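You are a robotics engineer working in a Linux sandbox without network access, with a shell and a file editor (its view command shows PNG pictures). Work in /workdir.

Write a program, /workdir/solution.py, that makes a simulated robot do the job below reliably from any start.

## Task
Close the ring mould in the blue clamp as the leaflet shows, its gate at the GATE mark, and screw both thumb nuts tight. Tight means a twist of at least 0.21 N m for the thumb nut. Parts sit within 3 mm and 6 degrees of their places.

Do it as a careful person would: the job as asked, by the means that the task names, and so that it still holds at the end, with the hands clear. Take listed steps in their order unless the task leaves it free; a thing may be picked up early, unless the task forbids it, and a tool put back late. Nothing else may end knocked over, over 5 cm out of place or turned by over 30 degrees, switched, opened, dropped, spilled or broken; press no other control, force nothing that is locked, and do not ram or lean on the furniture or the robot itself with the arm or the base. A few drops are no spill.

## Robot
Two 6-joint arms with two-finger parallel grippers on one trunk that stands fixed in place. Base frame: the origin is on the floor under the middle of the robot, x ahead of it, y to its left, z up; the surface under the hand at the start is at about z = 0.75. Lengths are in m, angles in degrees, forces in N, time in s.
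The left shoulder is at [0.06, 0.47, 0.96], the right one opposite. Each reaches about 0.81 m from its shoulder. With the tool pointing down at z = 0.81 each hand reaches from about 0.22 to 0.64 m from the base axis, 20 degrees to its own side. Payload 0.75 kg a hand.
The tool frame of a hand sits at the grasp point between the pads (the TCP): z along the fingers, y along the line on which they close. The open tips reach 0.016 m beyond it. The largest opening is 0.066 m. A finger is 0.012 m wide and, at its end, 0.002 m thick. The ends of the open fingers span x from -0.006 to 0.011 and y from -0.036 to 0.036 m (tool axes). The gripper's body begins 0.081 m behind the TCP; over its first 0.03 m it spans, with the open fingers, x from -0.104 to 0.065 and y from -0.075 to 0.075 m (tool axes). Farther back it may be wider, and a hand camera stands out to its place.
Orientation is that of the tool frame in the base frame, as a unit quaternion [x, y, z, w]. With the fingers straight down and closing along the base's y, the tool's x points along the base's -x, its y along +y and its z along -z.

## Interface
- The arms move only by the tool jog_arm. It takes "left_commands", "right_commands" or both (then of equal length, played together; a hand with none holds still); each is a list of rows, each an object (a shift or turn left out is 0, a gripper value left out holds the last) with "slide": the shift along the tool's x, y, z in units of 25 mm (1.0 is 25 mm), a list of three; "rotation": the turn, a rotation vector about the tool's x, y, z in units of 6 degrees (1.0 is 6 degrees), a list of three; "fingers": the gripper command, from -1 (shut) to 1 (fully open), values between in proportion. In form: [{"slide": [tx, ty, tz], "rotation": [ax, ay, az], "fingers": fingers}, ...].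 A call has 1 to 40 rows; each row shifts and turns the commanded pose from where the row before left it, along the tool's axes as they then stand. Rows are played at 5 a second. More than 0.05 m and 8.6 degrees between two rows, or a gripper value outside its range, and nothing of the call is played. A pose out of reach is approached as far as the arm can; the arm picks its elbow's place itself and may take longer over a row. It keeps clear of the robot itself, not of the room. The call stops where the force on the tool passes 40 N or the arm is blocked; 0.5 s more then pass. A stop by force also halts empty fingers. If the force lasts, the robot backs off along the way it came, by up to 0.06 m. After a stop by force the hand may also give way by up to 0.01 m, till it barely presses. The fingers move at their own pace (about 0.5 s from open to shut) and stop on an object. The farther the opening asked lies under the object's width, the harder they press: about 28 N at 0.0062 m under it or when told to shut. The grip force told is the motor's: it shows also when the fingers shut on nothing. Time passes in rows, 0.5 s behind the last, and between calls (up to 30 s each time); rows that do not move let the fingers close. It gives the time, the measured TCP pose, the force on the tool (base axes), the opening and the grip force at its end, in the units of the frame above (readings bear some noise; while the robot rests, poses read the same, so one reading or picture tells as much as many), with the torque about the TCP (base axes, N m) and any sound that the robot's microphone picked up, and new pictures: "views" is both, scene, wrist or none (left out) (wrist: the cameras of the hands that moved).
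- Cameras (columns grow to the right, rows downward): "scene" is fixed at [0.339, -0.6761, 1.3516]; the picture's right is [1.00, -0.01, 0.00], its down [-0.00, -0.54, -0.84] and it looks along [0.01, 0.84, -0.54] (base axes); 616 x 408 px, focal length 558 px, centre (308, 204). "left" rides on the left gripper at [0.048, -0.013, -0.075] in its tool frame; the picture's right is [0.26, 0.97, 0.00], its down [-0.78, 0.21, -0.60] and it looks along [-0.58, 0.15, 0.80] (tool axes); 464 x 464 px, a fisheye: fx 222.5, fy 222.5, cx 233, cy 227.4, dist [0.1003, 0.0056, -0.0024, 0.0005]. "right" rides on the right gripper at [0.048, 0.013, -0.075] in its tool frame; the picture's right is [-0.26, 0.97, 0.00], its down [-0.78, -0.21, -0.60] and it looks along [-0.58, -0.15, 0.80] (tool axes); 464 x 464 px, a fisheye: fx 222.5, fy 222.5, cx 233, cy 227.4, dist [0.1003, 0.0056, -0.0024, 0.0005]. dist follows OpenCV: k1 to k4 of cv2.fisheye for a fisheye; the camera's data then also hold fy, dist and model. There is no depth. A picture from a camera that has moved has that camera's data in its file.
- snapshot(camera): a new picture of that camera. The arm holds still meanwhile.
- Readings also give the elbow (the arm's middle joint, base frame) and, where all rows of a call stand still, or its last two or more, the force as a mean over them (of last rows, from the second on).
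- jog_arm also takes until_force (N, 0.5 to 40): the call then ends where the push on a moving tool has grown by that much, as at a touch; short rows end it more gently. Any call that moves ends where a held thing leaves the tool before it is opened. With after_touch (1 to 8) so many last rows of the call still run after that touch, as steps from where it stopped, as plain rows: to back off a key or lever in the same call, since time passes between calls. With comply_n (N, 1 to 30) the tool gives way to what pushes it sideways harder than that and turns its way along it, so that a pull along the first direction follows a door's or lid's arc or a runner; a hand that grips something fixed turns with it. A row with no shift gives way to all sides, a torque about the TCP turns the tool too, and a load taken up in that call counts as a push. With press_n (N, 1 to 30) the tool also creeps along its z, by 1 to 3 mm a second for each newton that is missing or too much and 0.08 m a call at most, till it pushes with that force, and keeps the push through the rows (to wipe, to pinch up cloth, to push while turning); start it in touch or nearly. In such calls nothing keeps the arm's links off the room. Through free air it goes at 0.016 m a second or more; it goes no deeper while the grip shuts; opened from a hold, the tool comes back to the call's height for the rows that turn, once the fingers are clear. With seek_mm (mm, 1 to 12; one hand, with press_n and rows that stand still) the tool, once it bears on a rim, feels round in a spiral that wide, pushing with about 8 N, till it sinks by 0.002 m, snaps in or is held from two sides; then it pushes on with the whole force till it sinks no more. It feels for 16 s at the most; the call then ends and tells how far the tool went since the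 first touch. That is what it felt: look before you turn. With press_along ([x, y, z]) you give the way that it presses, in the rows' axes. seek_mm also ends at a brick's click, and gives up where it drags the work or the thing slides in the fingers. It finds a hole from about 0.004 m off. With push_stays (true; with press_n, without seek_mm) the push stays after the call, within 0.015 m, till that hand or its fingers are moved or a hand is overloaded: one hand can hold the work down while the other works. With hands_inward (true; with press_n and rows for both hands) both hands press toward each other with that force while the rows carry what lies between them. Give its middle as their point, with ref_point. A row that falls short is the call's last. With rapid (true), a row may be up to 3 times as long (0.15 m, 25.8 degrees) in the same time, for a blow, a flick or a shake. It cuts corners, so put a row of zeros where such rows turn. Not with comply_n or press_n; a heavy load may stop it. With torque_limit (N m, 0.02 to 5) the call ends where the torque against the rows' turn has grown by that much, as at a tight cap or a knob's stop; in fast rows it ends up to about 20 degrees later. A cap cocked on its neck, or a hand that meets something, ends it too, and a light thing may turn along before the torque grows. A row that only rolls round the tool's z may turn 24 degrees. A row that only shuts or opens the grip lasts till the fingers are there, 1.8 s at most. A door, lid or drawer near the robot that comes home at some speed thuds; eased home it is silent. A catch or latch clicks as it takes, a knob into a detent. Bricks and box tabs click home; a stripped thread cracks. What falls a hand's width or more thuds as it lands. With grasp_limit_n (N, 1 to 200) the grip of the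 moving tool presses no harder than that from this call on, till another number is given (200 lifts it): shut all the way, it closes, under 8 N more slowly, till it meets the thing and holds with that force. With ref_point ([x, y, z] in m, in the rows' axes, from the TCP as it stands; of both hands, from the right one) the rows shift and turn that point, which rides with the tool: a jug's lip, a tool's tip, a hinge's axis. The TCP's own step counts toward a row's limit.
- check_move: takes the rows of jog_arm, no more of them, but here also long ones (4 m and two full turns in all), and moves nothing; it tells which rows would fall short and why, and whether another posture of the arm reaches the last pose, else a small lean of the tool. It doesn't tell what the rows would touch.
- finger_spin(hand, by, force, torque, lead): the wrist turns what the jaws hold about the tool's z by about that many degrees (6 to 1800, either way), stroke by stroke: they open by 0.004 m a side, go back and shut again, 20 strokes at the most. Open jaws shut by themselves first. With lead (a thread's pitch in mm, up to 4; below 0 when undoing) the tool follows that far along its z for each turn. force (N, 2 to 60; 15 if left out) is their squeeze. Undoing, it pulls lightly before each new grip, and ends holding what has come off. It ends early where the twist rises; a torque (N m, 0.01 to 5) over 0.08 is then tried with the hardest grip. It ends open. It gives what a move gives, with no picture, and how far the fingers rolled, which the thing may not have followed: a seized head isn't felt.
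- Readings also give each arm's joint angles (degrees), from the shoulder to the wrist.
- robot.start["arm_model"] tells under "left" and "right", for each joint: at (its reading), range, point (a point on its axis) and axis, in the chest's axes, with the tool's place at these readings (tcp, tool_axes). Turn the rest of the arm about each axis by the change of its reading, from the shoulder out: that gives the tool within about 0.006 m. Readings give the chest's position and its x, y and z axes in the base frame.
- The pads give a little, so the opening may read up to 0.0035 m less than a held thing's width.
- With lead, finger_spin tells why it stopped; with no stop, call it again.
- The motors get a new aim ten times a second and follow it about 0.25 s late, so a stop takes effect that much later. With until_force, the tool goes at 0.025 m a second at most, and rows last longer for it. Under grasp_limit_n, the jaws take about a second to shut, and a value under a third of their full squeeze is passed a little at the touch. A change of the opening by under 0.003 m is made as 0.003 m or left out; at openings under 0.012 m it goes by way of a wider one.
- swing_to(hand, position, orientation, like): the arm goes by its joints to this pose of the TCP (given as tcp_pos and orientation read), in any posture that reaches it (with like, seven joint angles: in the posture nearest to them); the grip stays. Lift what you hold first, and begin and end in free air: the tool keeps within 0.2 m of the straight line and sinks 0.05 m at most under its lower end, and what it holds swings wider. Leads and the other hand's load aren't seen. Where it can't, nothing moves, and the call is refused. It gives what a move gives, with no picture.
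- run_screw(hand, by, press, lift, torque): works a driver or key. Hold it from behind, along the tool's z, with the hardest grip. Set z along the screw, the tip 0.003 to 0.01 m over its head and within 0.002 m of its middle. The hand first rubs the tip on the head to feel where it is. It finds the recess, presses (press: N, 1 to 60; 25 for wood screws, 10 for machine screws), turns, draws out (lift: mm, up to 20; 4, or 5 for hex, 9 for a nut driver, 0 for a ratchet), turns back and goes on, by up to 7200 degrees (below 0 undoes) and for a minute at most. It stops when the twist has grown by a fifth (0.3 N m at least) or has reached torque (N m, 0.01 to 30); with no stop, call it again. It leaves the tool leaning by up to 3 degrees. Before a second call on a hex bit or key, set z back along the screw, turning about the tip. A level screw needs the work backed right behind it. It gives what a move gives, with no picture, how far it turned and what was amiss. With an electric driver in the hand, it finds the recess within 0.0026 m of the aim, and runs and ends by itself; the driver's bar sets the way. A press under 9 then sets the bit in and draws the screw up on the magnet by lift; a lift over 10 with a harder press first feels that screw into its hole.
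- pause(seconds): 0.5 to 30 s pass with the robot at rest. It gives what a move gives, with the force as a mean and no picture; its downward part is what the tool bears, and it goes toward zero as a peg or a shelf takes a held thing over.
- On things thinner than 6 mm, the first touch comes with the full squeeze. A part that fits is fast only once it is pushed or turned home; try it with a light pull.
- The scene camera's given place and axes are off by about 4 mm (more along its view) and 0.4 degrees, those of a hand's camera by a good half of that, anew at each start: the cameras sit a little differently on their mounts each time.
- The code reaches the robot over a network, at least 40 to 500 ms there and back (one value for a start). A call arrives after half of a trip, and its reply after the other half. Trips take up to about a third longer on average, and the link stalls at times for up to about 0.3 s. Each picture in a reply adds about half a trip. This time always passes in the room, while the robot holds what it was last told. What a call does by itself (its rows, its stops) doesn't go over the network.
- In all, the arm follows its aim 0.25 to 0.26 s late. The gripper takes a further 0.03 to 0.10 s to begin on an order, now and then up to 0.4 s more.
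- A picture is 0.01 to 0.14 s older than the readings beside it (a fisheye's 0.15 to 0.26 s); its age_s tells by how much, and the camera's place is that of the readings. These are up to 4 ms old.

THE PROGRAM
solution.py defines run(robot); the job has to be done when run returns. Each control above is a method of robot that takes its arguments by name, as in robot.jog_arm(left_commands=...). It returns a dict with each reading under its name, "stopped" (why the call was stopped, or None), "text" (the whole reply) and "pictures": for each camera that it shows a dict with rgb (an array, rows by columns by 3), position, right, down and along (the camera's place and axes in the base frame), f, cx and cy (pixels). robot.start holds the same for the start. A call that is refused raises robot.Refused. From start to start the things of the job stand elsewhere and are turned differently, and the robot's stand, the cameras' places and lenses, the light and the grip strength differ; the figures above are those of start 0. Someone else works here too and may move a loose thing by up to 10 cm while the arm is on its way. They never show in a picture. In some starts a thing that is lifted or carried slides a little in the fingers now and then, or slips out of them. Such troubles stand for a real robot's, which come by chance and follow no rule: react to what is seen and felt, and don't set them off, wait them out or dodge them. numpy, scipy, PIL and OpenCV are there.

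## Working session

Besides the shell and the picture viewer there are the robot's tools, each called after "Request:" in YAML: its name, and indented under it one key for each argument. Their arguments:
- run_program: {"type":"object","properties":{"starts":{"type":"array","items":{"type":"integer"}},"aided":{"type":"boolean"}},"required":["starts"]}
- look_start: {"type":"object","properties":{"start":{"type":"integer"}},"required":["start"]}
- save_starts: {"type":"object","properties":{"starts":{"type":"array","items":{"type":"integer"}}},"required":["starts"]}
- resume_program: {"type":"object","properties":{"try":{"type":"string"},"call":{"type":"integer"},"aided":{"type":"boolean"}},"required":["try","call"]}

Start 0 reads:
t: 0.0
left_tcp_pos: [0.4014, 0.1116, 0.9652]
left_orientation: [0.002, 1.0, 0.009, -0.008]
left_ft_force: [-0.3, 0.8, -0.1]
left_torque: [0.0, 0.01, 0.0]
left_opening: 0.0661
left_finger_force: 0.2
left_joint angles: [46.4, 29.7, 0.0, 65.2, 0.0, 86.4, 46.1]
left_elbow: [0.1979, 0.3249, 1.1912]
right_tcp_pos: [0.3167, -0.156, 1.0248]
right_orientation: [-0.002, 1.0, -0.009, -0.006]
right_ft_force: [0.0, 0.0, 0.9]
right_torque: [-0.01, -0.02, 0.01]
right_opening: 0.0661
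right_finger_force: 0.0
right_joint angles: [50.8, 10.0, 0.0, 84.0, 0.0, 87.3, 50.5]
right_elbow: [0.13, -0.3841, 1.245]
chest position: [0.0001, 0.0001, 0.96]
chest axes: [[1.0, -0.0002, 0.0], [0.0002, 1.0, 0.0], [0.0, 0.0, 1.0]]
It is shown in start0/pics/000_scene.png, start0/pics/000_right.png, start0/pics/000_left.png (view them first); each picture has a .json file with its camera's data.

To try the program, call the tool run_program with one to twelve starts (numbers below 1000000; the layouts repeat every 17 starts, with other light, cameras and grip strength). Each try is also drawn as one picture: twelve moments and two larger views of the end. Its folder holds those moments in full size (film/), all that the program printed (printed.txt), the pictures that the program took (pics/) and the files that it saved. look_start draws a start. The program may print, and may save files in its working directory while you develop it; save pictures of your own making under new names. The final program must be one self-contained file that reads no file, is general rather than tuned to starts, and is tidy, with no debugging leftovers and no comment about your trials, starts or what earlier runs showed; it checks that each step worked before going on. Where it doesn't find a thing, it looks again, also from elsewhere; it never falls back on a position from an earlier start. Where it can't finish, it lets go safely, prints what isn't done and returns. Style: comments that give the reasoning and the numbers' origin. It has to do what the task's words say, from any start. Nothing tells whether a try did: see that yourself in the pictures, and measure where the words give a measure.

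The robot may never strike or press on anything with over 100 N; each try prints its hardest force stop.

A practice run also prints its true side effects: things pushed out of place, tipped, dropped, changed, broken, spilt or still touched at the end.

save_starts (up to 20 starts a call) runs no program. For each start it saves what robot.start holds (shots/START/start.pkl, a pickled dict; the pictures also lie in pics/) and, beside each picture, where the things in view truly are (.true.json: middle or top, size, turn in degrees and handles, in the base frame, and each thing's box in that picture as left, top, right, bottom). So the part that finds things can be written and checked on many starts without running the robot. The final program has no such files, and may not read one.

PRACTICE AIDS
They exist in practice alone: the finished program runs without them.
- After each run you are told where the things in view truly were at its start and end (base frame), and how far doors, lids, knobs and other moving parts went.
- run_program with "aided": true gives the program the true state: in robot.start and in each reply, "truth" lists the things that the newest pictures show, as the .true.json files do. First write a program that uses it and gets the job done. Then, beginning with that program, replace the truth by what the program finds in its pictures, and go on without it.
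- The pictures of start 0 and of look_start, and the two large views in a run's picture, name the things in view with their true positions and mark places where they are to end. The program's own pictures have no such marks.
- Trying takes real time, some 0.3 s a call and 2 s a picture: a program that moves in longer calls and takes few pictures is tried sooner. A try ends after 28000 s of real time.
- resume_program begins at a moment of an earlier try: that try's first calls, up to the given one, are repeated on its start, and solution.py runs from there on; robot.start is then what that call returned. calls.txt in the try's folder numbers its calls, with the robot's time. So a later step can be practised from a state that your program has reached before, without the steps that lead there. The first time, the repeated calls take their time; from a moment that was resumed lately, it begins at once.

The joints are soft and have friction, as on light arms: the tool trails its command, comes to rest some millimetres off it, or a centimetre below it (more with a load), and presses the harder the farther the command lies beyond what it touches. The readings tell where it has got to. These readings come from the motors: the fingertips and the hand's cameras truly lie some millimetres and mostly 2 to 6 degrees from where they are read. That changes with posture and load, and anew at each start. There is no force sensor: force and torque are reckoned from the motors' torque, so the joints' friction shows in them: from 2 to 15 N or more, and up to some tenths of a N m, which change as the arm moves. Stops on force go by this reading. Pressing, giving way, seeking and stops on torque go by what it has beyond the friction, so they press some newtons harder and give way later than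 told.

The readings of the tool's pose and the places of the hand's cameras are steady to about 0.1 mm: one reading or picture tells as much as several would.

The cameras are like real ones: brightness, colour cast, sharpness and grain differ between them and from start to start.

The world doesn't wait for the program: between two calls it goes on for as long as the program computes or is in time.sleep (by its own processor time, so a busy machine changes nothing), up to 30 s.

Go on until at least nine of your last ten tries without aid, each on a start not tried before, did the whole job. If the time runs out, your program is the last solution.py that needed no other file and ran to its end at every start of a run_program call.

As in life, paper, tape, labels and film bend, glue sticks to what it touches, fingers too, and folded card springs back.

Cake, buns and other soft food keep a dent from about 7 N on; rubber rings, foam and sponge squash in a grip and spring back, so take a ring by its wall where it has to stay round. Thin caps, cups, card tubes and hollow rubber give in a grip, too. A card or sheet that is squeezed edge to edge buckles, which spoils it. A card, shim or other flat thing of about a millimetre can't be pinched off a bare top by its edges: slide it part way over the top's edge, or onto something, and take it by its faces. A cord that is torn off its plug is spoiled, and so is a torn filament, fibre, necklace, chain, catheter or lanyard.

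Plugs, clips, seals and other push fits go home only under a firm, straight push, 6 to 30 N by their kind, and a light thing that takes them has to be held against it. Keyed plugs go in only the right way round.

```bash
cd /workdir; ls -laR . | head -50; cat start0/pics/*.json; nproc; python3 -c "import numpy, scipy, cv2, PIL; print(numpy.__version__, scipy.__version__, cv2.__version__, PIL.__version__)"
```

```text
.:
total 16
drwxr-xr-x  4 agent agent 4096 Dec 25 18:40 .
drwxr-xr-x 22 root  root  4096 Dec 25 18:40 ..
drwxr-xr-x  2 agent agent 4096 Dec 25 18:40 pics
drwxr-xr-x  3 agent agent 4096 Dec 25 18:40 start0

./pics:
total 8
drwxr-xr-x 2 agent agent 4096 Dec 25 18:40 .
drwxr-xr-x 4 agent agent 4096 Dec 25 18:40 ..

./start0:
total 12
drwxr-xr-x 3 agent agent 4096 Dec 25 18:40 .
drwxr-xr-x 4 agent agent 4096 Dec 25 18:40 ..
drwxr-xr-x 2 agent agent 4096 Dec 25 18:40 pics

./start0/pics:
total 1020
drwxr-xr-x 2 agent agent   4096 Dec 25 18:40 .
drwxr-xr-x 3 agent agent   4096 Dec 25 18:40 ..
-rw-r--r-- 1 agent agent    270 Jan  1  1970 000_left.json
-rw-r--r-- 1 agent agent 330312 Jan  1  1970 000_left.png
-rw-r--r-- 1 agent agent    275 Jan  1  1970 000_right.json
-rw-r--r-- 1 agent agent 263920 Jan  1  1970 000_right.png
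-rw-r--r-- 1 agent agent    195 Jan  1  1970 000_scene.json
-rw-r--r-- 1 agent agent 423275 Jan  1  1970 000_scene.png
{"position": [0.3545, 0.098, 1.0397], "right": [-0.2539, 0.9671, 0.02], "down": [0.784, 0.1937, 0.5899], "along": [0.5666, 0.1655, -0.8072], "f": 222.5, "cx": 233.0, "cy": 227.4, "fy": 222.5, "dist": [0.1003, 0.0056, -0.0024, 0.0005], "model": "fisheye", "age_s": 0.224}{"position": [0.2701, -0.1424, 1.1014], "right": [0.2501, 0.9681, -0.019], "down": [0.7833, -0.1909, 0.5916], "along": [0.5691, -0.1628, -0.806], "f": 222.5, "cx": 233.0, "cy": 227.4, "fy": 222.5, "dist": [0.1003, 0.0056, -0.0024, 0.0005], "model": "fisheye", "age_s": 0.233}{"position": [0.339, -0.6761, 1.3516], "right": [1.0, -0.0069, 0.0], "down": [-0.0037, -0.5362, -0.8441], "along": [0.0058, 0.8441, -0.5362], "f": 558.2, "cx": 308.0, "cy": 204.0, "age_s": 0.095}2
2.3.5 1.16.1 4.12.0 12.3.0
```

View /workdir/start0/pics/000_scene.png

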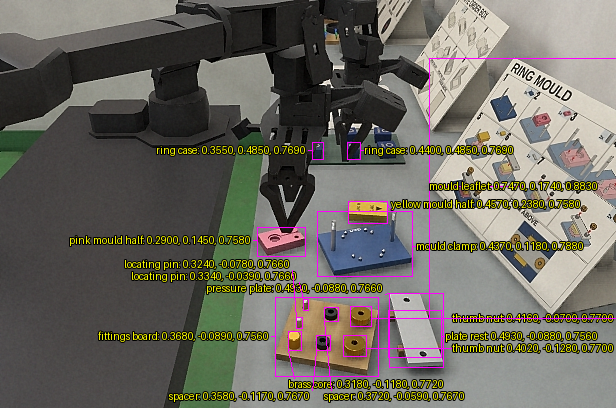

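View /workdir/start0/pics/000_right.png

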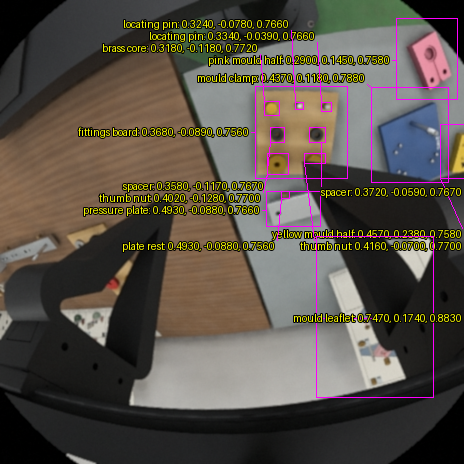

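View /workdir/start0/pics/000_left.png

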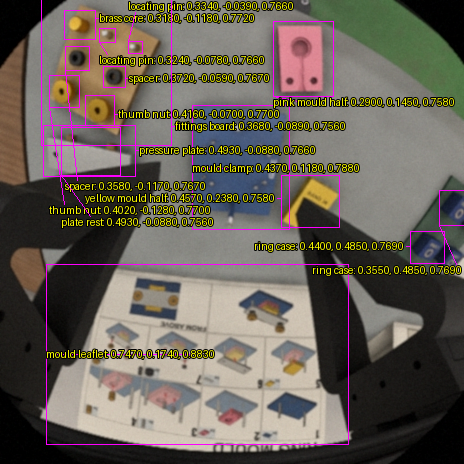

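Request:
save_starts:
  starts: [0,1,2,3,4,5,6,7,8,9,10,11,12,13,14,15,16]

```text
shots/0: start.pkl, pics/000_scene.true.json, pics/000_right.true.json, pics/000_left.true.json
shots/1: start.pkl, pics/000_scene.true.json, pics/000_right.true.json, pics/000_left.true.json
shots/2: start.pkl, pics/000_scene.true.json, pics/000_right.true.json, pics/000_left.true.json
shots/3: start.pkl, pics/000_scene.true.json, pics/000_right.true.json, pics/000_left.true.json
shots/4: start.pkl, pics/000_scene.true.json, pics/000_right.true.json, pics/000_left.true.json
shots/5: start.pkl, pics/000_scene.true.json, pics/000_right.true.json, pics/000_left.true.json
shots/6: start.pkl, pics/000_scene.true.json, pics/000_right.true.json, pics/000_left.true.json
shots/7: start.pkl, pics/000_scene.true.json, pics/000_right.true.json, pics/000_left.true.json
shots/8: start.pkl, pics/000_scene.true.json, pics/000_right.true.json, pics/000_left.true.json
shots/9: start.pkl, pics/000_scene.true.json, pics/000_right.true.json, pics/000_left.true.json
shots/10: start.pkl, pics/000_scene.true.json, pics/000_right.true.json, pics/000_left.true.json
shots/11: start.pkl, pics/000_scene.true.json, pics/000_right.true.json, pics/000_left.true.json
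shots/12: start.pkl, pics/000_scene.true.json, pics/000_right.true.json, pics/000_left.true.json
shots/13: start.pkl, pics/000_scene.true.json, pics/000_right.true.json, pics/000_left.true.json
shots/14: start.pkl, pics/000_scene.true.json, pics/000_right.true.json, pics/000_left.true.json
shots/15: start.pkl, pics/000_scene.true.json, pics/000_right.true.json, pics/000_left.true.json
shots/16: start.pkl, pics/000_scene.true.json, pics/000_right.true.json, pics/000_left.true.json
```

```bash
cd /workdir; ls -R shots/0; cat shots/0/pics/000_scene.true.json; echo; python3 -c "
import pickle
s=pickle.load(open('shots/0/start.pkl','rb'))
for k,v in s.items():
    if k=='pictures':
        for c,p in v.items():
            print(c,{a:(b if a!='rgb' else b.shape) for a,b in p.items()})
    else: print(k,repr(v))
"
```

```text
shots/0:
pics
start.pkl

shots/0/pics:
000_left.json
000_left.png
000_left.true.json
000_right.json
000_right.png
000_right.true.json
000_scene.json
000_scene.png
000_scene.true.json
{"time_s": 0.0, "things": [{"name": "mould clamp", "centre": [0.437, 0.118, 0.788], "size": [0.14, 0.11, 0.076], "yaw": -166.0, "tilt": 0, "foot_top_z": [0.75, 0.826], "box": [317, 211, 412, 276]}, {"name": "pink mould half", "centre": [0.29, 0.145, 0.758], "size": [0.048, 0.073, 0.016], "yaw": 114.0, "tilt": 0, "foot_top_z": [0.75, 0.766], "box": [257, 227, 305, 256]}, {"name": "brass core", "centre": [0.318, -0.118, 0.772], "size": [0.018, 0.018, 0.02], "yaw": -104.0, "tilt": 0, "foot_top_z": [0.762, 0.782], "box": [288, 331, 301, 350]}, {"name": "yellow mould half", "centre": [0.457, 0.238, 0.758], "size": [0.048, 0.073, 0.016], "yaw": 83.0, "tilt": 0, "foot_top_z": [0.75, 0.766], "box": [348, 201, 387, 223]}, {"name": "pressure plate", "centre": [0.493, -0.088, 0.766],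 "size": [0.14, 0.048, 0.008], "yaw": -87.0, "tilt": 0, "foot_top_z": [0.762, 0.77], "box": [389, 293, 443, 367]}, {"name": "locating pin", "centre": [0.334, -0.039, 0.766], "size": [0.008, 0.008, 0.02], "yaw": -104.0, "tilt": 0, "foot_top_z": [0.756, 0.776], "box": [303, 299, 308, 310]}, {"name": "spacer", "centre": [0.372, -0.059, 0.767], "size": [0.02, 0.02, 0.01], "yaw": -104.0, "tilt": 0, "foot_top_z": [0.762, 0.772], "box": [324, 307, 338, 321]}, {"name": "locating pin", "centre": [0.324, -0.078, 0.766], "size": [0.008, 0.008, 0.02], "yaw": -104.0, "tilt": 0, "foot_top_z": [0.756, 0.776], "box": [296, 317, 302, 328]}, {"name": "spacer", "centre": [0.358, -0.117, 0.767], "size": [0.02, 0.02, 0.01], "yaw": -104.0, "tilt": 0, "foot_top_z": [0.762, 0.772], "box": [316, 335, 330, 350]}, {"name": "thumb nut", "centre": [0.416, -0.07, 0.77], "size": [0.03, 0.03, 0.016], "yaw": -104.0, "tilt": 0, "foot_top_z": [0.762, 0.778], "box": [350, 306, 371, 326]}, {"name": "thumb nut", "centre": [0.402, -0.128, 0.77], "size": [0.03, 0.03, 0.016], "yaw": -104.0, "tilt": 0, "foot_top_z": [0.762, 0.778], "box": [343, 335, 366, 356]}, {"name": "fittings board", "centre": [0.368, -0.089, 0.756], "size": [0.12, 0.13, 0.012], "yaw": -104.0, "tilt": 0, "foot_top_z": [0.75, 0.762], "box": [275, 297, 378, 376]}, {"name": "plate rest", "centre": [0.493, -0.088, 0.756], "size": [0.082, 0.06, 0.012], "yaw": -87.0, "tilt": 0, "foot_top_z": [0.75, 0.762], "box": [388, 310, 441, 357]}, {"name": "mould leaflet", "centre": [0.747, 0.174, 0.883], "size": [0.42, 0.193, 0.265], "yaw": -75.0, "tilt": 0, "foot_top_z": [0.75, 1.015], "box": [429, 58, 616, 318]}, {"name": "ring case", "centre": [0.44, 0.485, 0.769], "size": [0.04, 0.04, 0.026], "yaw": -89.0, "tilt": 0, "foot_top_z": [0.756, 0.782], "box":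 [347, 142, 360, 159]}, {"name": "ring case", "centre": [0.355, 0.485, 0.769], "size": [0.04, 0.04, 0.026], "yaw": -94.0, "tilt": 0, "foot_top_z": [0.756, 0.782], "box": [312, 142, 323, 159]}]}
stopped None
text 't: 0.0\nleft_tcp_pos: [0.4014, 0.1116, 0.9652]\nleft_orientation: [0.002, 1.0, 0.009, -0.008]\nleft_ft_force: [-0.3, 0.8, -0.1]\nleft_torque: [0.0, 0.01, 0.0]\nleft_opening: 0.0661\nleft_finger_force: 0.2\nleft_joint angles: [46.4, 29.7, 0.0, 65.2, 0.0, 86.4, 46.1]\nleft_elbow: [0.1979, 0.3249, 1.1912]\nright_tcp_pos: [0.3167, -0.156, 1.0248]\nright_orientation: [-0.002, 1.0, -0.009, -0.006]\nright_ft_force: [0.0, 0.0, 0.9]\nright_torque: [-0.01, -0.02, 0.01]\nright_opening: 0.0661\nright_finger_force: 0.0\nright_joint angles: [50.8, 10.0, 0.0, 84.0, 0.0, 87.3, 50.5]\nright_elbow: [0.13, -0.3841, 1.245]\nchest position: [0.0001, 0.0001, 0.96]\nchest axes: [[1.0, -0.0002, 0.0], [0.0002, 1.0, 0.0], [0.0, 0.0, 1.0]]'
t 0.0
left_tcp_pos [0.4014, 0.1116, 0.9652]
left_orientation [0.002, 1.0, 0.009, -0.008]
left_ft_force [-0.3, 0.8, -0.1]
left_torque [0.0, 0.01, 0.0]
left_opening 0.0661
left_finger_force 0.2
left_joint angles [46.4, 29.7, 0.0, 65.2, 0.0, 86.4, 46.1]
left_elbow [0.1979, 0.3249, 1.1912]
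right_tcp_pos [0.3167, -0.156, 1.0248]
right_orientation [-0.002, 1.0, -0.009, -0.006]
right_ft_force [0.0, 0.0, 0.9]
right_torque [-0.01, -0.02, 0.01]
right_opening 0.0661
right_finger_force 0.0
right_joint angles [50.8, 10.0, 0.0, 84.0, 0.0, 87.3, 50.5]
right_elbow [0.13, -0.3841, 1.245]
chest position [0.0001, 0.0001, 0.96]
chest axes [[1.0, -0.0002, 0.0], [0.0002, 1.0, 0.0], [0.0, 0.0, 1.0]]
scene {'position': array([ 0.339 , -0.6761,  1.3516]), 'right': array([ 1.    , -0.0069,  0.    ]), 'down': array([-0.0037, -0.5362, -0.8441]), 'along': array([ 0.0058,  0.8441, -0.5362]), 'f': 558.2, 'cx': 308.0, 'cy': 204.0, 'age_s': 0.095, 'rgb': (408, 616, 3)}
right {'position': array([ 0.2701, -0.1424,  1.1014]), 'right': array([ 0.2501,  0.9681, -0.019 ]), 'down': array([ 0.7833, -0.1909,  0.5916]), 'along': array([ 0.5691, -0.1628, -0.806 ]), 'f': 222.5, 'cx': 233.0, 'cy': 227.4, 'fy': 222.5, 'dist': array([ 0.1003,  0.0056, -0.0024,  0.0005]), 'model': 'fisheye', 'age_s': 0.233, 'rgb': (464, 464, 3)}
left {'position': array([0.3545, 0.098 , 1.0397]), 'right': array([-0.2539,  0.9671,  0.02  ]), 'down': array([0.784 , 0.1937, 0.5899]), 'along': array([ 0.5666,  0.1655, -0.8072]), 'f': 222.5, 'cx': 233.0, 'cy': 227.4, 'fy': 222.5, 'dist': array([ 0.1003,  0.0056, -0.0024,  0.0005]), 'model': 'fisheye', 'age_s': 0.224, 'rgb': (464, 464, 3)}
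arm_model {'left': {'at': [46.39, 29.75, 0.0, 65.22, -0.03, 86.37, 46.12], 'range': [[-175.0, 175.0], [-104.0, 70.0], [0.0, 0.0], [2.0, 178.0], [-175.0, 175.0], [-105.0, 126.0], [-175.0, 175.0]], 'point': [[0.06, 0.47, -0.0481], [0.06, 0.47, 0.0], [0.06, 0.47, 0.0], [0.1983, 0.3248, 0.2309], [0.3358, 0.1805, 0.2136], [0.4045, 0.1084, 0.2049], [0.4028, 0.1102, 0.1002]], 'axis': [[0.0, 0.0, -1.0], [0.7241, 0.6897, 0.0], [0.0, 0.0, 0.0], [0.7241, 0.6897, 0.0], [-0.6871, 0.7213, 0.0867], [0.7241, 0.6897, 0.0005], [0.0158, -0.0173, 0.9997]], 'slides': [False, False, False, False, False, False, False], 'tcp': [0.4014, 0.1118, 0.0052], 'tool_axes': [[-0.9999, 0.0038, 0.0151], [0.0041, 0.9998, 0.0172], [-0.015, 0.0173, -0.9997]]}, 'right': {'at': [50.76, 9.99, 0.0, 83.96, -0.03, 87.29, 50.49], 'range': [[-175.0, 175.0], [-104.0, 70.0], [0.0, 0.0], [2.0, 178.0], [-175.0, 175.0], [-105.0, 126.0], [-175.0, 175.0]], 'point': [[0.06, -0.47, -0.048], [0.06, -0.47, 0.0], [0.06, -0.47, 0.0], [0.13, -0.3843, 0.2851], [0.2562, -0.2297, 0.2714], [0.3193, -0.1525, 0.2645], [0.3179, -0.1543, 0.1598]], 'axis': [[0.0, 0.0, 1.0], [-0.7746, 0.6325, 0.0], [0.0, 0.0, 0.0], [-0.7746, 0.6325, 0.0], [0.631, 0.7727, -0.0688], [-0.7746, 0.6325, -0.0005], [-0.0133, -0.0171, -0.9998]], 'slides': [False, False, False, False, False, False, False], 'tcp': [0.3167, -0.1559, 0.0648], 'tool_axes': [[-0.9999, -0.0039, 0.0125], [-0.0041, 0.9998, -0.017], [-0.0125, -0.0171, -0.9998]]}}
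```

```bash
cd /workdir; python3 -c "
import pickle, numpy as np, cv2
ims=[]
for i in range(17):
    s=pickle.load(open(f'shots/{i}/start.pkl','rb'))
    im=s['scene']['rgb'].copy()
    cv2.putText(im,str(i),(10,30),0,1,(255,0,0),2)
    ims.append(im)
ims.append(ims[0]*0)
for k in range(3):
    m=np.vstack([np.hstack(ims[k*6+j*2:k*6+j*2+2]) for j in range(3)])
    cv2.imwrite(f'pics/scenes{k}.png',m[:,:,::-1])
"
python3 -c "
import json
for i in range(17):
    T={}
    for c in ['scene','left','right']:
        for t in json.load(open(f'/workdir/shots/{i}/pics/000_{c}.true.json'))['things']:
            T[(t['name'],tuple(t['centre']))]=t
    print('---',i)
    print('; '.join(f\"{t['name']} {t['centre'][0]:.3f},{t['centre'][1]:.3f},{t['centre'][2]:.3f} y{t['yaw']:.0f}\" + (f\" t{t['tilt']}\" if t['tilt'] else '') for k,t in sorted(T.items())))
"
```

```text
--- 0
brass core 0.318,-0.118,0.772 y-104; fittings board 0.368,-0.089,0.756 y-104; locating pin 0.324,-0.078,0.766 y-104; locating pin 0.334,-0.039,0.766 y-104; mould clamp 0.437,0.118,0.788 y-166; mould leaflet 0.747,0.174,0.883 y-75; pink mould half 0.290,0.145,0.758 y114; plate rest 0.493,-0.088,0.756 y-87; pressure plate 0.493,-0.088,0.766 y-87; ring case 0.355,0.485,0.769 y-94; ring case 0.440,0.485,0.769 y-89; spacer 0.358,-0.117,0.767 y-104; spacer 0.372,-0.059,0.767 y-104; thumb nut 0.402,-0.128,0.770 y-104; thumb nut 0.416,-0.070,0.770 y-104; yellow mould half 0.457,0.238,0.758 y83
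--- 1
brass core 0.298,-0.174,0.772 y-100; fittings board 0.346,-0.142,0.756 y-100; locating pin 0.302,-0.134,0.766 y-100; locating pin 0.309,-0.094,0.766 y-100; mould clamp 0.422,0.048,0.788 y29; pink mould half 0.376,0.201,0.758 y-106; plate rest 0.533,-0.133,0.756 y-96; pressure plate 0.533,-0.133,0.766 y-96; ring case 0.355,0.435,0.769 y-94; ring case 0.440,0.435,0.769 y-89; spacer 0.338,-0.171,0.767 y-100; spacer 0.348,-0.112,0.767 y-100; thumb nut 0.382,-0.179,0.770 y-100; thumb nut 0.393,-0.120,0.770 y-100; yellow mould half 0.290,0.099,0.758 y-177
--- 2
brass core 0.361,-0.084,0.772 y-96; fittings board 0.407,-0.049,0.756 y-96; locating pin 0.362,-0.044,0.766 y-96; locating pin 0.366,-0.004,0.766 y-96; mould clamp 0.481,0.195,0.788 y-145; mould leaflet 0.715,0.076,0.883 y-86; pink mould half 0.478,0.355,0.758 y161; plate rest 0.538,-0.012,0.756 y-78; pressure plate 0.538,-0.012,0.766 y-78; ring case 0.355,0.535,0.769 y-94; ring case 0.440,0.535,0.769 y-89; spacer 0.401,-0.078,0.767 y-96; spacer 0.407,-0.019,0.767 y-96; thumb nut 0.445,-0.083,0.770 y-96; thumb nut 0.452,-0.023,0.770 y-96; yellow mould half 0.325,0.068,0.758 y-100
--- 3
brass core 0.317,-0.113,0.772 y-80; fittings board 0.352,-0.066,0.756 y-80; locating pin 0.301,-0.034,0.766 y-80; locating pin 0.308,-0.074,0.766 y-80; mould clamp 0.482,0.160,0.788 y-83; mould leaflet 0.729,0.097,0.883 y-83; pink mould half 0.389,0.327,0.758 y48; plate rest 0.504,-0.061,0.756 y-121; pressure plate 0.504,-0.061,0.766 y-121; spacer 0.344,-0.037,0.767 y-80; spacer 0.354,-0.096,0.767 y-80; thumb nut 0.388,-0.030,0.770 y-80; thumb nut 0.398,-0.089,0.770 y-80; yellow mould half 0.340,0.190,0.758 y-97
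--- 4
brass core 0.243,-0.155,0.772 y-102; counterweight 0.475,-0.581,0.767 y-90; fittings board 0.292,-0.124,0.756 y-102; locating pin 0.248,-0.115,0.766 y-102; locating pin 0.257,-0.076,0.766 y-102; mould clamp 0.463,0.060,0.788 y-119; mould leaflet 0.701,0.140,0.883 y-91; pink mould half 0.425,0.217,0.758 y178; plate rest 0.502,-0.137,0.756 y-67; pressure plate 0.502,-0.137,0.766 y-67; spacer 0.283,-0.153,0.767 y-102; spacer 0.296,-0.094,0.767 y-102; stop rod 0.605,-0.580,0.810 y-90; thumb nut 0.327,-0.162,0.770 y-102; thumb nut 0.340,-0.103,0.770 y-102; yellow mould half 0.307,0.103,0.758 y-83
--- 5
brass core 0.270,-0.206,0.772 y-85; fittings board 0.309,-0.163,0.756 y-85; locating pin 0.261,-0.126,0.766 y-85; locating pin 0.264,-0.166,0.766 y-85; mould clamp 0.450,0.108,0.788 y-33; mould leaflet 0.703,0.110,0.883 y-83; pink mould half 0.292,0.288,0.758 y82; plate rest 0.451,-0.138,0.756 y-88; pressure plate 0.451,-0.138,0.766 y-88; ring case 0.305,0.435,0.769 y-94; ring case 0.390,0.435,0.769 y-89; spacer 0.303,-0.133,0.767 y-85; spacer 0.308,-0.193,0.767 y-85; thumb nut 0.348,-0.130,0.770 y-85; thumb nut 0.353,-0.189,0.770 y-85; yellow mould half 0.422,0.289,0.758 y145
--- 6
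brass core 0.308,-0.032,0.772 y-108; fittings board 0.360,-0.007,0.756 y-108; locating pin 0.317,0.007,0.766 y-108; locating pin 0.330,0.045,0.766 y-108; mould clamp 0.439,0.217,0.788 y132; pink mould half 0.339,0.385,0.758 y176; plate rest 0.524,-0.060,0.756 y-96; pressure plate 0.524,-0.060,0.766 y-96; ring case 0.355,0.535,0.769 y-94; ring case 0.440,0.535,0.769 y-89; ring case 0.525,0.535,0.769 y-86; spacer 0.348,-0.035,0.767 y-108; spacer 0.367,0.022,0.767 y-108; thumb nut 0.390,-0.049,0.770 y-108; thumb nut 0.409,0.008,0.770 y-108; yellow mould half 0.517,0.371,0.758 y55
--- 7
brass core 0.370,-0.097,0.772 y-90; counterweight 0.575,-0.531,0.767 y-90; fittings board 0.412,-0.057,0.756 y-90; locating pin 0.367,-0.057,0.766 y-90; locating pin 0.367,-0.017,0.766 y-90; mould clamp 0.436,0.131,0.788 y-16; pink mould half 0.484,0.364,0.758 y-40; plate rest 0.561,-0.047,0.756 y-61; pressure plate 0.561,-0.047,0.766 y-61; ring case 0.405,0.485,0.769 y-94; spacer 0.409,-0.087,0.767 y-90; spacer 0.409,-0.027,0.767 y-90; thumb nut 0.454,-0.086,0.770 y-90; thumb nut 0.454,-0.026,0.770 y-90; yellow mould half 0.579,0.101,0.758 y101
--- 8
brass core 0.355,-0.200,0.772 y-58; fittings board 0.369,-0.144,0.756 y-58; locating pin 0.310,-0.134,0.766 y-58; locating pin 0.331,-0.168,0.766 y-58; mould clamp 0.412,0.041,0.788 y-90; mould leaflet 0.746,0.106,0.883 y-85; pink mould half 0.310,0.223,0.758 y-72; plate rest 0.529,-0.152,0.756 y-112; pressure plate 0.529,-0.152,0.766 y-112; spacer 0.351,-0.120,0.767 y-58; spacer 0.383,-0.171,0.767 y-58; thumb nut 0.389,-0.097,0.770 y-58; thumb nut 0.421,-0.148,0.770 y-58; yellow mould half 0.474,0.208,0.758 y23
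--- 9
brass core 0.415,-0.202,0.772 y-64; fittings board 0.435,-0.148,0.756 y-64; locating pin 0.378,-0.131,0.766 y-64; locating pin 0.395,-0.167,0.766 y-64; mould clamp 0.520,0.051,0.788 y-171; pink mould half 0.320,0.030,0.758 y166; plate rest 0.581,-0.175,0.756 y-81; pressure plate 0.581,-0.175,0.766 y-81; spacer 0.420,-0.122,0.767 y-64; spacer 0.446,-0.176,0.767 y-64; thumb nut 0.460,-0.103,0.770 y-64; thumb nut 0.486,-0.157,0.770 y-64; yellow mould half 0.362,0.186,0.758 y-82
--- 10
brass core 0.441,-0.161,0.772 y-102; fittings board 0.490,-0.130,0.756 y-102; locating pin 0.454,-0.082,0.766 y-102; mould clamp 0.458,0.099,0.788 y-108; pink mould half 0.456,0.261,0.758 y-128; plate rest 0.627,-0.076,0.756 y-78; pressure plate 0.627,-0.076,0.766 y-78; spacer 0.481,-0.159,0.767 y-102; spacer 0.493,-0.100,0.767 y-102; thumb nut 0.526,-0.168,0.770 y-102; thumb nut 0.538,-0.109,0.770 y-102; yellow mould half 0.624,0.118,0.758 y-98
--- 11
brass core 0.340,-0.068,0.772 y-89; fittings board 0.381,-0.028,0.756 y-89; locating pin 0.335,0.012,0.766 y-89; locating pin 0.336,-0.028,0.766 y-89; mould clamp 0.535,0.164,0.788 y125; mould leaflet 0.788,0.226,0.883 y-101; pink mould half 0.345,0.163,0.758 y-28; plate rest 0.573,-0.049,0.756 y-57; pressure plate 0.573,-0.049,0.766 y-57; ring case 0.405,0.535,0.769 y-94; ring case 0.490,0.535,0.769 y-89; spacer 0.378,0.002,0.767 y-89; spacer 0.379,-0.058,0.767 y-89; thumb nut 0.423,0.003,0.770 y-89; thumb nut 0.424,-0.057,0.770 y-89; yellow mould half 0.401,0.363,0.758 y39
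--- 12
brass core 0.366,-0.183,0.772 y-93; fittings board 0.410,-0.146,0.756 y-93; locating pin 0.365,-0.143,0.766 y-93; locating pin 0.368,-0.103,0.766 y-93; mould clamp 0.509,0.056,0.788 y42; pink mould half 0.523,0.221,0.758 y-122; plate rest 0.544,-0.139,0.756 y-95; pressure plate 0.544,-0.139,0.766 y-95; spacer 0.406,-0.176,0.767 y-93; spacer 0.409,-0.116,0.767 y-93; thumb nut 0.451,-0.178,0.770 y-93; thumb nut 0.454,-0.118,0.770 y-93; yellow mould half 0.401,0.251,0.758 y87
--- 13
brass core 0.347,-0.023,0.772 y-115; fittings board 0.402,-0.004,0.756 y-115; locating pin 0.361,0.015,0.766 y-115; locating pin 0.377,0.051,0.766 y-115; mould clamp 0.523,0.213,0.788 y-164; pink mould half 0.365,0.198,0.758 y115; plate rest 0.547,0.054,0.756 y-91; pressure plate 0.547,0.054,0.766 y-91; ring case 0.405,0.535,0.769 y-94; spacer 0.386,-0.030,0.767 y-115; spacer 0.411,0.025,0.767 y-115; thumb nut 0.427,-0.048,0.770 y-115; thumb nut 0.452,0.006,0.770 y-115; yellow mould half 0.556,0.348,0.758 y107
--- 14
brass core 0.323,-0.073,0.772 y-79; fittings board 0.357,-0.026,0.756 y-79; locating pin 0.306,0.005,0.766 y-79; locating pin 0.313,-0.035,0.766 y-79; mould clamp 0.495,0.152,0.788 y156; mould leaflet 0.748,0.166,0.883 y-102; pink mould half 0.314,0.172,0.758 y142; plate rest 0.526,-0.020,0.756 y-86; pressure plate 0.526,-0.020,0.766 y-86; spacer 0.349,0.003,0.767 y-79; spacer 0.360,-0.056,0.767 y-79; thumb nut 0.393,0.011,0.770 y-79; thumb nut 0.404,-0.048,0.770 y-79; yellow mould half 0.522,0.304,0.758 y156
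--- 15
brass core 0.349,-0.120,0.772 y-58; fittings board 0.364,-0.064,0.756 y-58; locating pin 0.305,-0.054,0.766 y-58; locating pin 0.326,-0.088,0.766 y-58; mould clamp 0.393,0.138,0.788 y92; mould leaflet 0.709,0.238,0.883 y-85; pink mould half 0.278,0.189,0.758 y166; plate rest 0.530,0.024,0.756 y-110; pressure plate 0.530,0.024,0.766 y-110; spacer 0.346,-0.040,0.767 y-58; spacer 0.377,-0.091,0.767 y-58; thumb nut 0.384,-0.016,0.770 y-58; thumb nut 0.416,-0.067,0.770 y-58; yellow mould half 0.501,0.284,0.758 y-108
--- 16
brass core 0.346,-0.136,0.772 y-80; fittings board 0.381,-0.090,0.756 y-80; locating pin 0.329,-0.058,0.766 y-80; locating pin 0.336,-0.097,0.766 y-80; mould clamp 0.455,0.105,0.788 y-58; mould leaflet 0.734,0.106,0.883 y-90; pink mould half 0.284,0.063,0.758 y84; plate rest 0.516,-0.074,0.756 y-109; pressure plate 0.516,-0.074,0.766 y-109; ring case 0.355,0.485,0.769 y-94; ring case 0.440,0.485,0.769 y-89; spacer 0.373,-0.061,0.767 y-80; spacer 0.383,-0.120,0.767 y-80; thumb nut 0.417,-0.053,0.770 y-80; thumb nut 0.427,-0.112,0.770 y-80; yellow mould half 0.413,0.263,0.758 y-149Traceback (most recent call last):
  File "<string>", line 6, in <module>
    im=s['scene']['rgb'].copy()
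       ~^^^^^^^^^
KeyError: 'scene'
```

View /workdir/pics/scenes0.png

```text
The path /workdir/pics/scenes0.png does not exist. Please provide a valid path.
```

```bash
cd /workdir; python3 -c "
import pickle, numpy as np, cv2
ims=[]
for i in range(17):
    s=pickle.load(open(f'shots/{i}/start.pkl','rb'))
    im=s['pictures']['scene']['rgb'].copy()
    print(i,s['pictures']['scene']['position'],s['pictures']['scene']['along'],s['pictures']['scene']['f'],s['left_tcp_pos'],s['right_tcp_pos'],s['chest position'])
    cv2.putText(im,str(i),(10,30),0,1,(255,0,0),2)
    ims.append(im)
ims.append(ims[0]*0)
for k in range(3):
    m=np.vstack([np.hstack(ims[k*6+j*2:k*6+j*2+2]) for j in range(3)])
    cv2.imwrite(f'pics/scenes{k}.png',m[:,:,::-1])
"

```

```text
0 [ 0.339  -0.6761  1.3516] [ 0.0058  0.8441 -0.5362] 558.2 [0.4014, 0.1116, 0.9652] [0.3167, -0.156, 1.0248] [0.0001, 0.0001, 0.96]
1 [ 0.3797 -0.7299  1.3809] [-0.0228  0.8261 -0.5631] 499.7 [0.3412, 0.0926, 0.9883] [0.3418, -0.2413, 1.0661] [0.0001, 0.0, 0.9598]
2 [0.1594 0.756  1.4321] [ 0.3041 -0.6903 -0.6565] 560.5 [0.3824, 0.1665, 0.9661] [0.3349, -0.1085, 0.9991] [0.0001, 0.0002, 0.9601]
3 [0.1217 0.7517 1.4267] [ 0.3487 -0.6834 -0.6414] 559.7 [0.3296, 0.1285, 1.013] [0.3198, -0.1499, 1.0354] [0.0001, -0.0002, 0.9599]
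4 [ 0.029  -0.4405  1.6411] [ 0.3121  0.5133 -0.7995] 526.7 [0.3487, 0.0529, 1.0121] [0.3598, -0.2596, 0.9964] [0.0001, -0.0001, 0.9601]
5 [0.0186 0.5374 1.5751] [ 0.3052 -0.5409 -0.7838] 514.9 [0.349, 0.0525, 0.9648] [0.3375, -0.2472, 1.0591] [-0.0001, -0.0001, 0.9601]
6 [0.2561 0.813  1.418 ] [ 0.1803 -0.7222 -0.6677] 532.1 [0.4028, 0.2624, 1.0112] [0.3364, -0.1046, 1.0358] [0.0, 0.0, 0.96]
7 [0.0931 0.7346 1.3571] [ 0.4335 -0.6875 -0.5826] 558.4 [0.3141, 0.1637, 1.0462] [0.3632, -0.2054, 0.9933] [0.0001, -0.0002, 0.96]
8 [-0.2573  0.595   1.7356] [ 0.5127 -0.4872 -0.707 ] 560.5 [0.3494, 0.0517, 1.0188] [0.3622, -0.2858, 1.0689] [-0.0, -0.0, 0.96]
9 [ 0.4202 -0.7304  1.3339] [-0.0071  0.8217 -0.5698] 560.5 [0.2864, 0.0376, 1.0432] [0.3812, -0.2847, 1.0881] [-0.0, -0.0001, 0.9601]
10 [0.2992 0.6798 1.4207] [ 0.211  -0.7224 -0.6585] 509.8 [0.2815, 0.0661, 1.0522] [0.3571, -0.2168, 0.9948] [0.0001, 0.0001, 0.9601]
11 [0.3079 0.8747 1.3999] [ 0.1769 -0.7785 -0.6021] 551.2 [0.3845, 0.161, 0.9661] [0.3335, -0.1147, 1.0424] [-0.0002, -0.0, 0.9599]
12 [0.3059 0.7565 1.4   ] [ 0.1696 -0.7842 -0.5968] 560.5 [0.2863, 0.0385, 1.0526] [0.3978, -0.2309, 1.0303] [-0.0001, -0.0001, 0.9601]
13 [0.2653 0.8535 1.3792] [ 0.1632 -0.8044 -0.5712] 560.5 [0.3412, 0.2421, 1.0902] [0.2803, -0.0671, 1.0524] [-0.0001, -0.0, 0.96]
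14 [0.0688 0.7331 1.4206] [ 0.4856 -0.6358 -0.6   ] 560.5 [0.325, 0.139, 0.9903] [0.324, -0.141, 1.0307] [0.0001, 0.0, 0.96]
15 [0.0617 0.7336 1.4005] [ 0.4783 -0.6397 -0.6017] 560.5 [0.3296, 0.1279, 1.0204] [0.271, -0.0998, 1.0708] [-0.0, 0.0001, 0.9601]
16 [0.1893 0.6291 1.491 ] [ 0.2209 -0.6301 -0.7444] 560.5 [0.331, 0.1245, 1.0097] [0.3208, -0.1476, 1.0557] [-0.0001, 0.0001, 0.9602]
```

View /workdir/pics/scenes0.png

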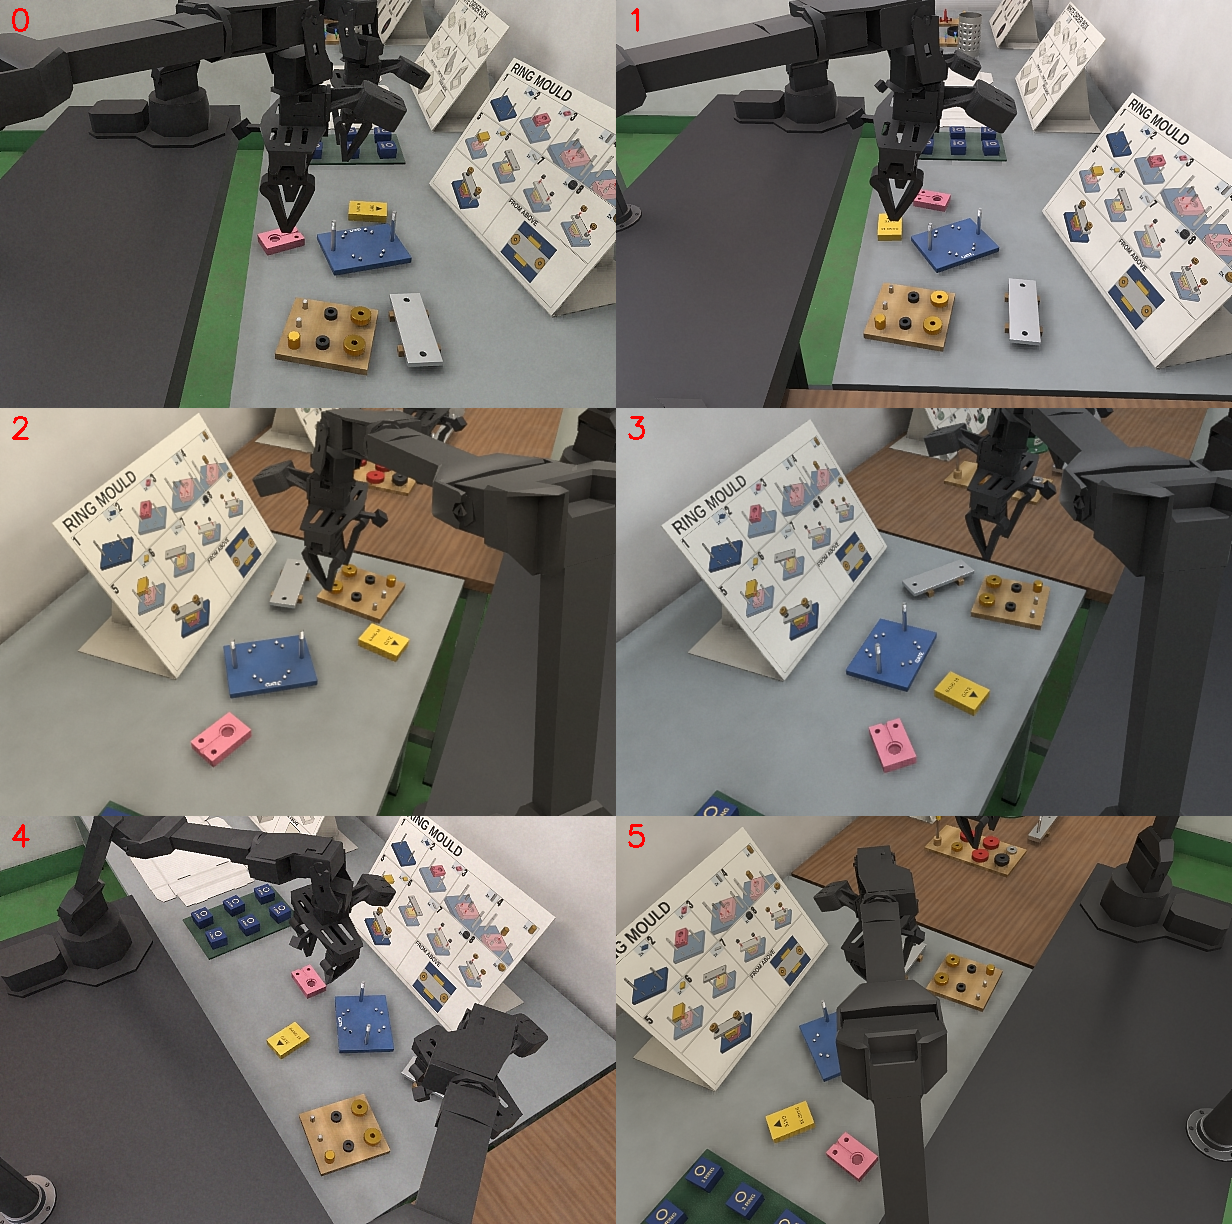

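View /workdir/pics/scenes1.png

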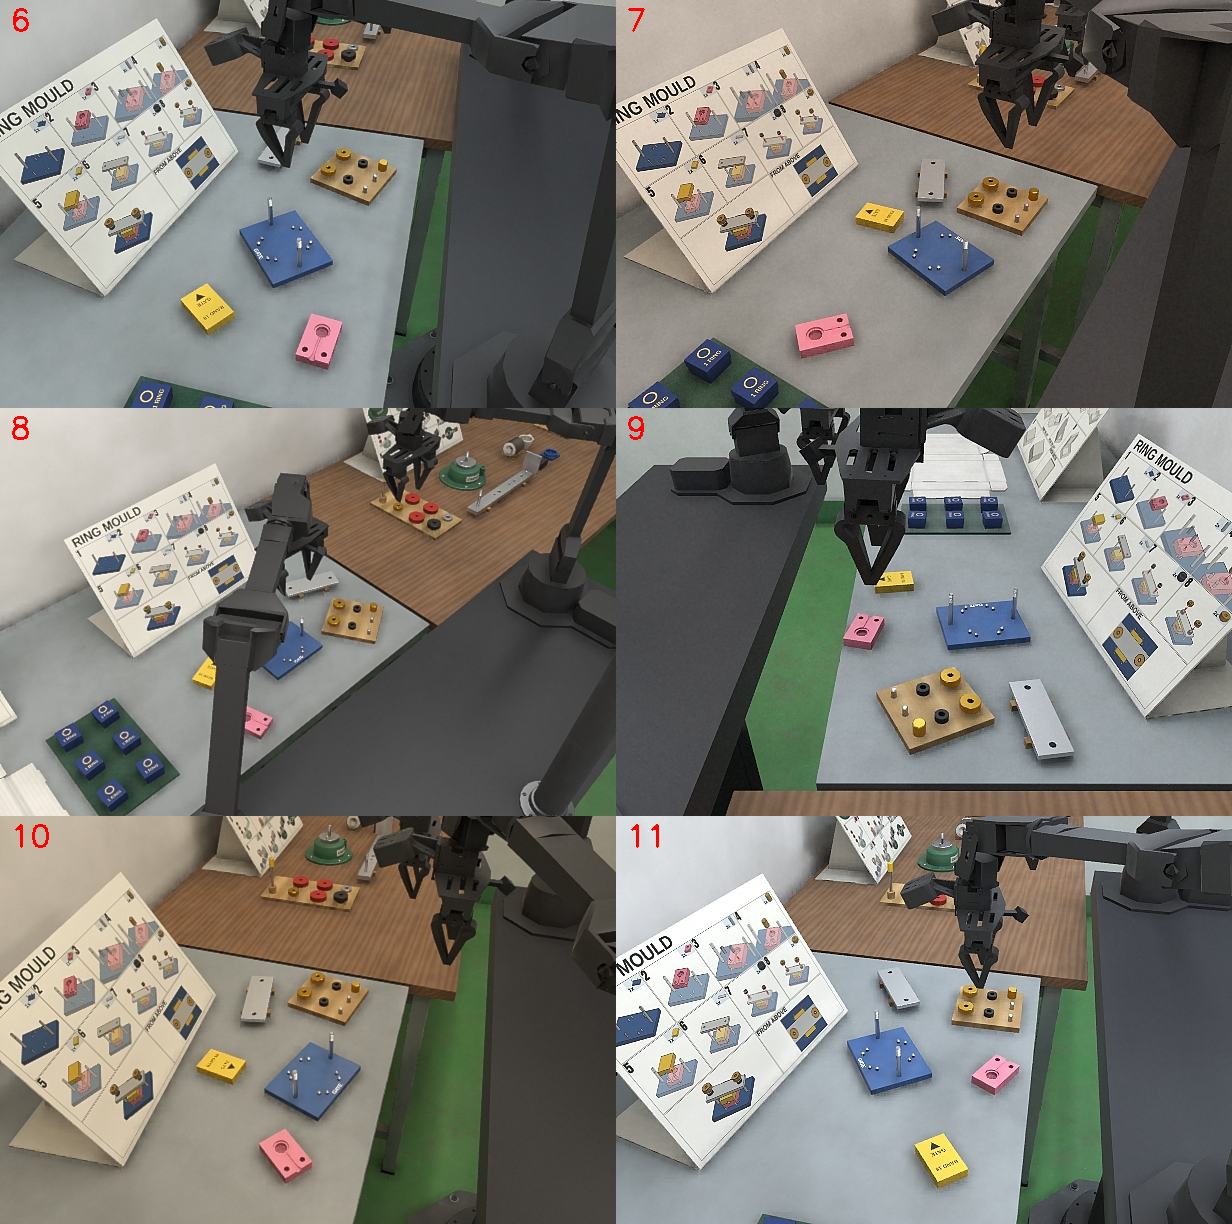

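View /workdir/pics/scenes2.png

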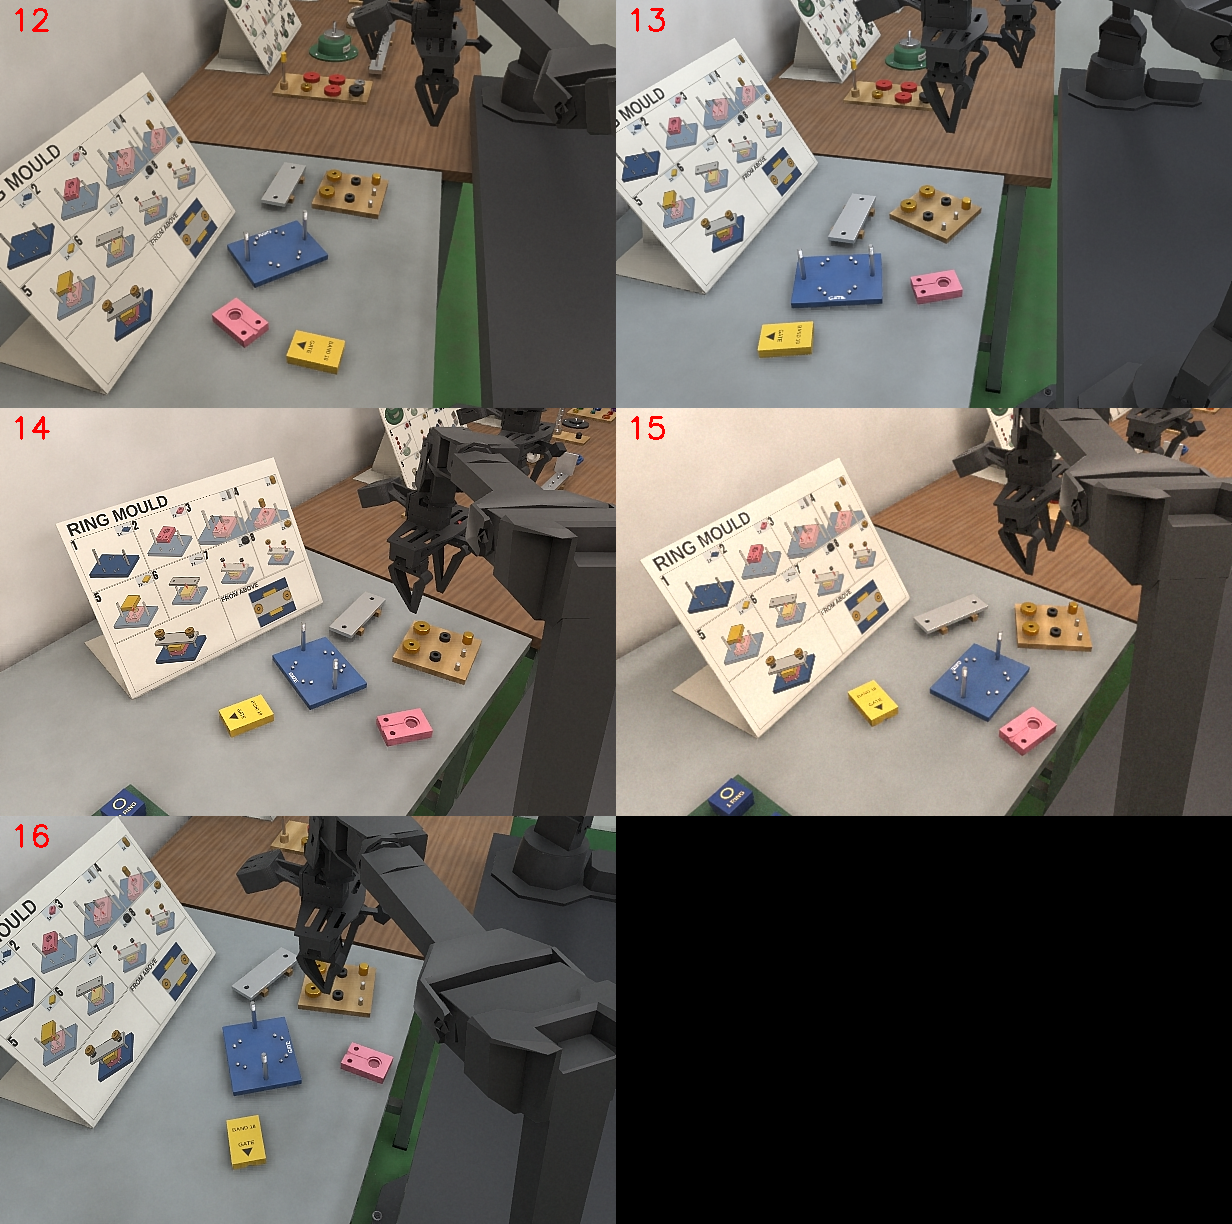

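Request:
look_start:
  start: 14

```text
t: 0.0
left_tcp_pos: [0.325, 0.139, 0.9903]
left_orientation: [0.002, 1.0, 0.009, -0.007]
left_ft_force: [0.0, -0.4, 0.3]
left_torque: [0.01, 0.02, 0.02]
left_opening: 0.066
left_finger_force: 0.2
left_joint angles: [51.3, 14.3, 0.0, 84.5, 0.0, 82.6, 51.1]
left_elbow: [0.1429, 0.3671, 1.236]
right_tcp_pos: [0.324, -0.141, 1.0307]
right_orientation: [-0.001, 1.0, -0.009, -0.006]
right_ft_force: [-0.2, -0.6, 0.3]
right_torque: [0.05, 0.02, -0.01]
right_opening: 0.066
right_finger_force: 0.0
right_joint angles: [51.3, 13.2, 0.0, 78.4, 0.0, 89.7, 51.0]
right_elbow: [0.1389, -0.3711, 1.2391]
chest position: [0.0001, 0.0, 0.96]
chest axes: [[1.0, -0.0002, 0.0], [0.0002, 1.0, 0.0], [0.0, 0.0, 1.0]]
pictures: runs/002_start14/pics/000_scene.png, runs/002_start14/pics/000_right.png, runs/002_start14/pics/000_left.png
```

```bash
cd /workdir; python3 -c "
import pickle, numpy as np, cv2
s=pickle.load(open(f'shots/14/start.pkl','rb'))
im=s['pictures']['scene']['rgb']
c=im[40:300,45:335]
cv2.imwrite('pics/leaf.png',cv2.resize(c,None,fx=4.5,fy=4.5,interpolation=cv2.INTER_CUBIC)[:,:,::-1])
"

```

```text
(no output)
```

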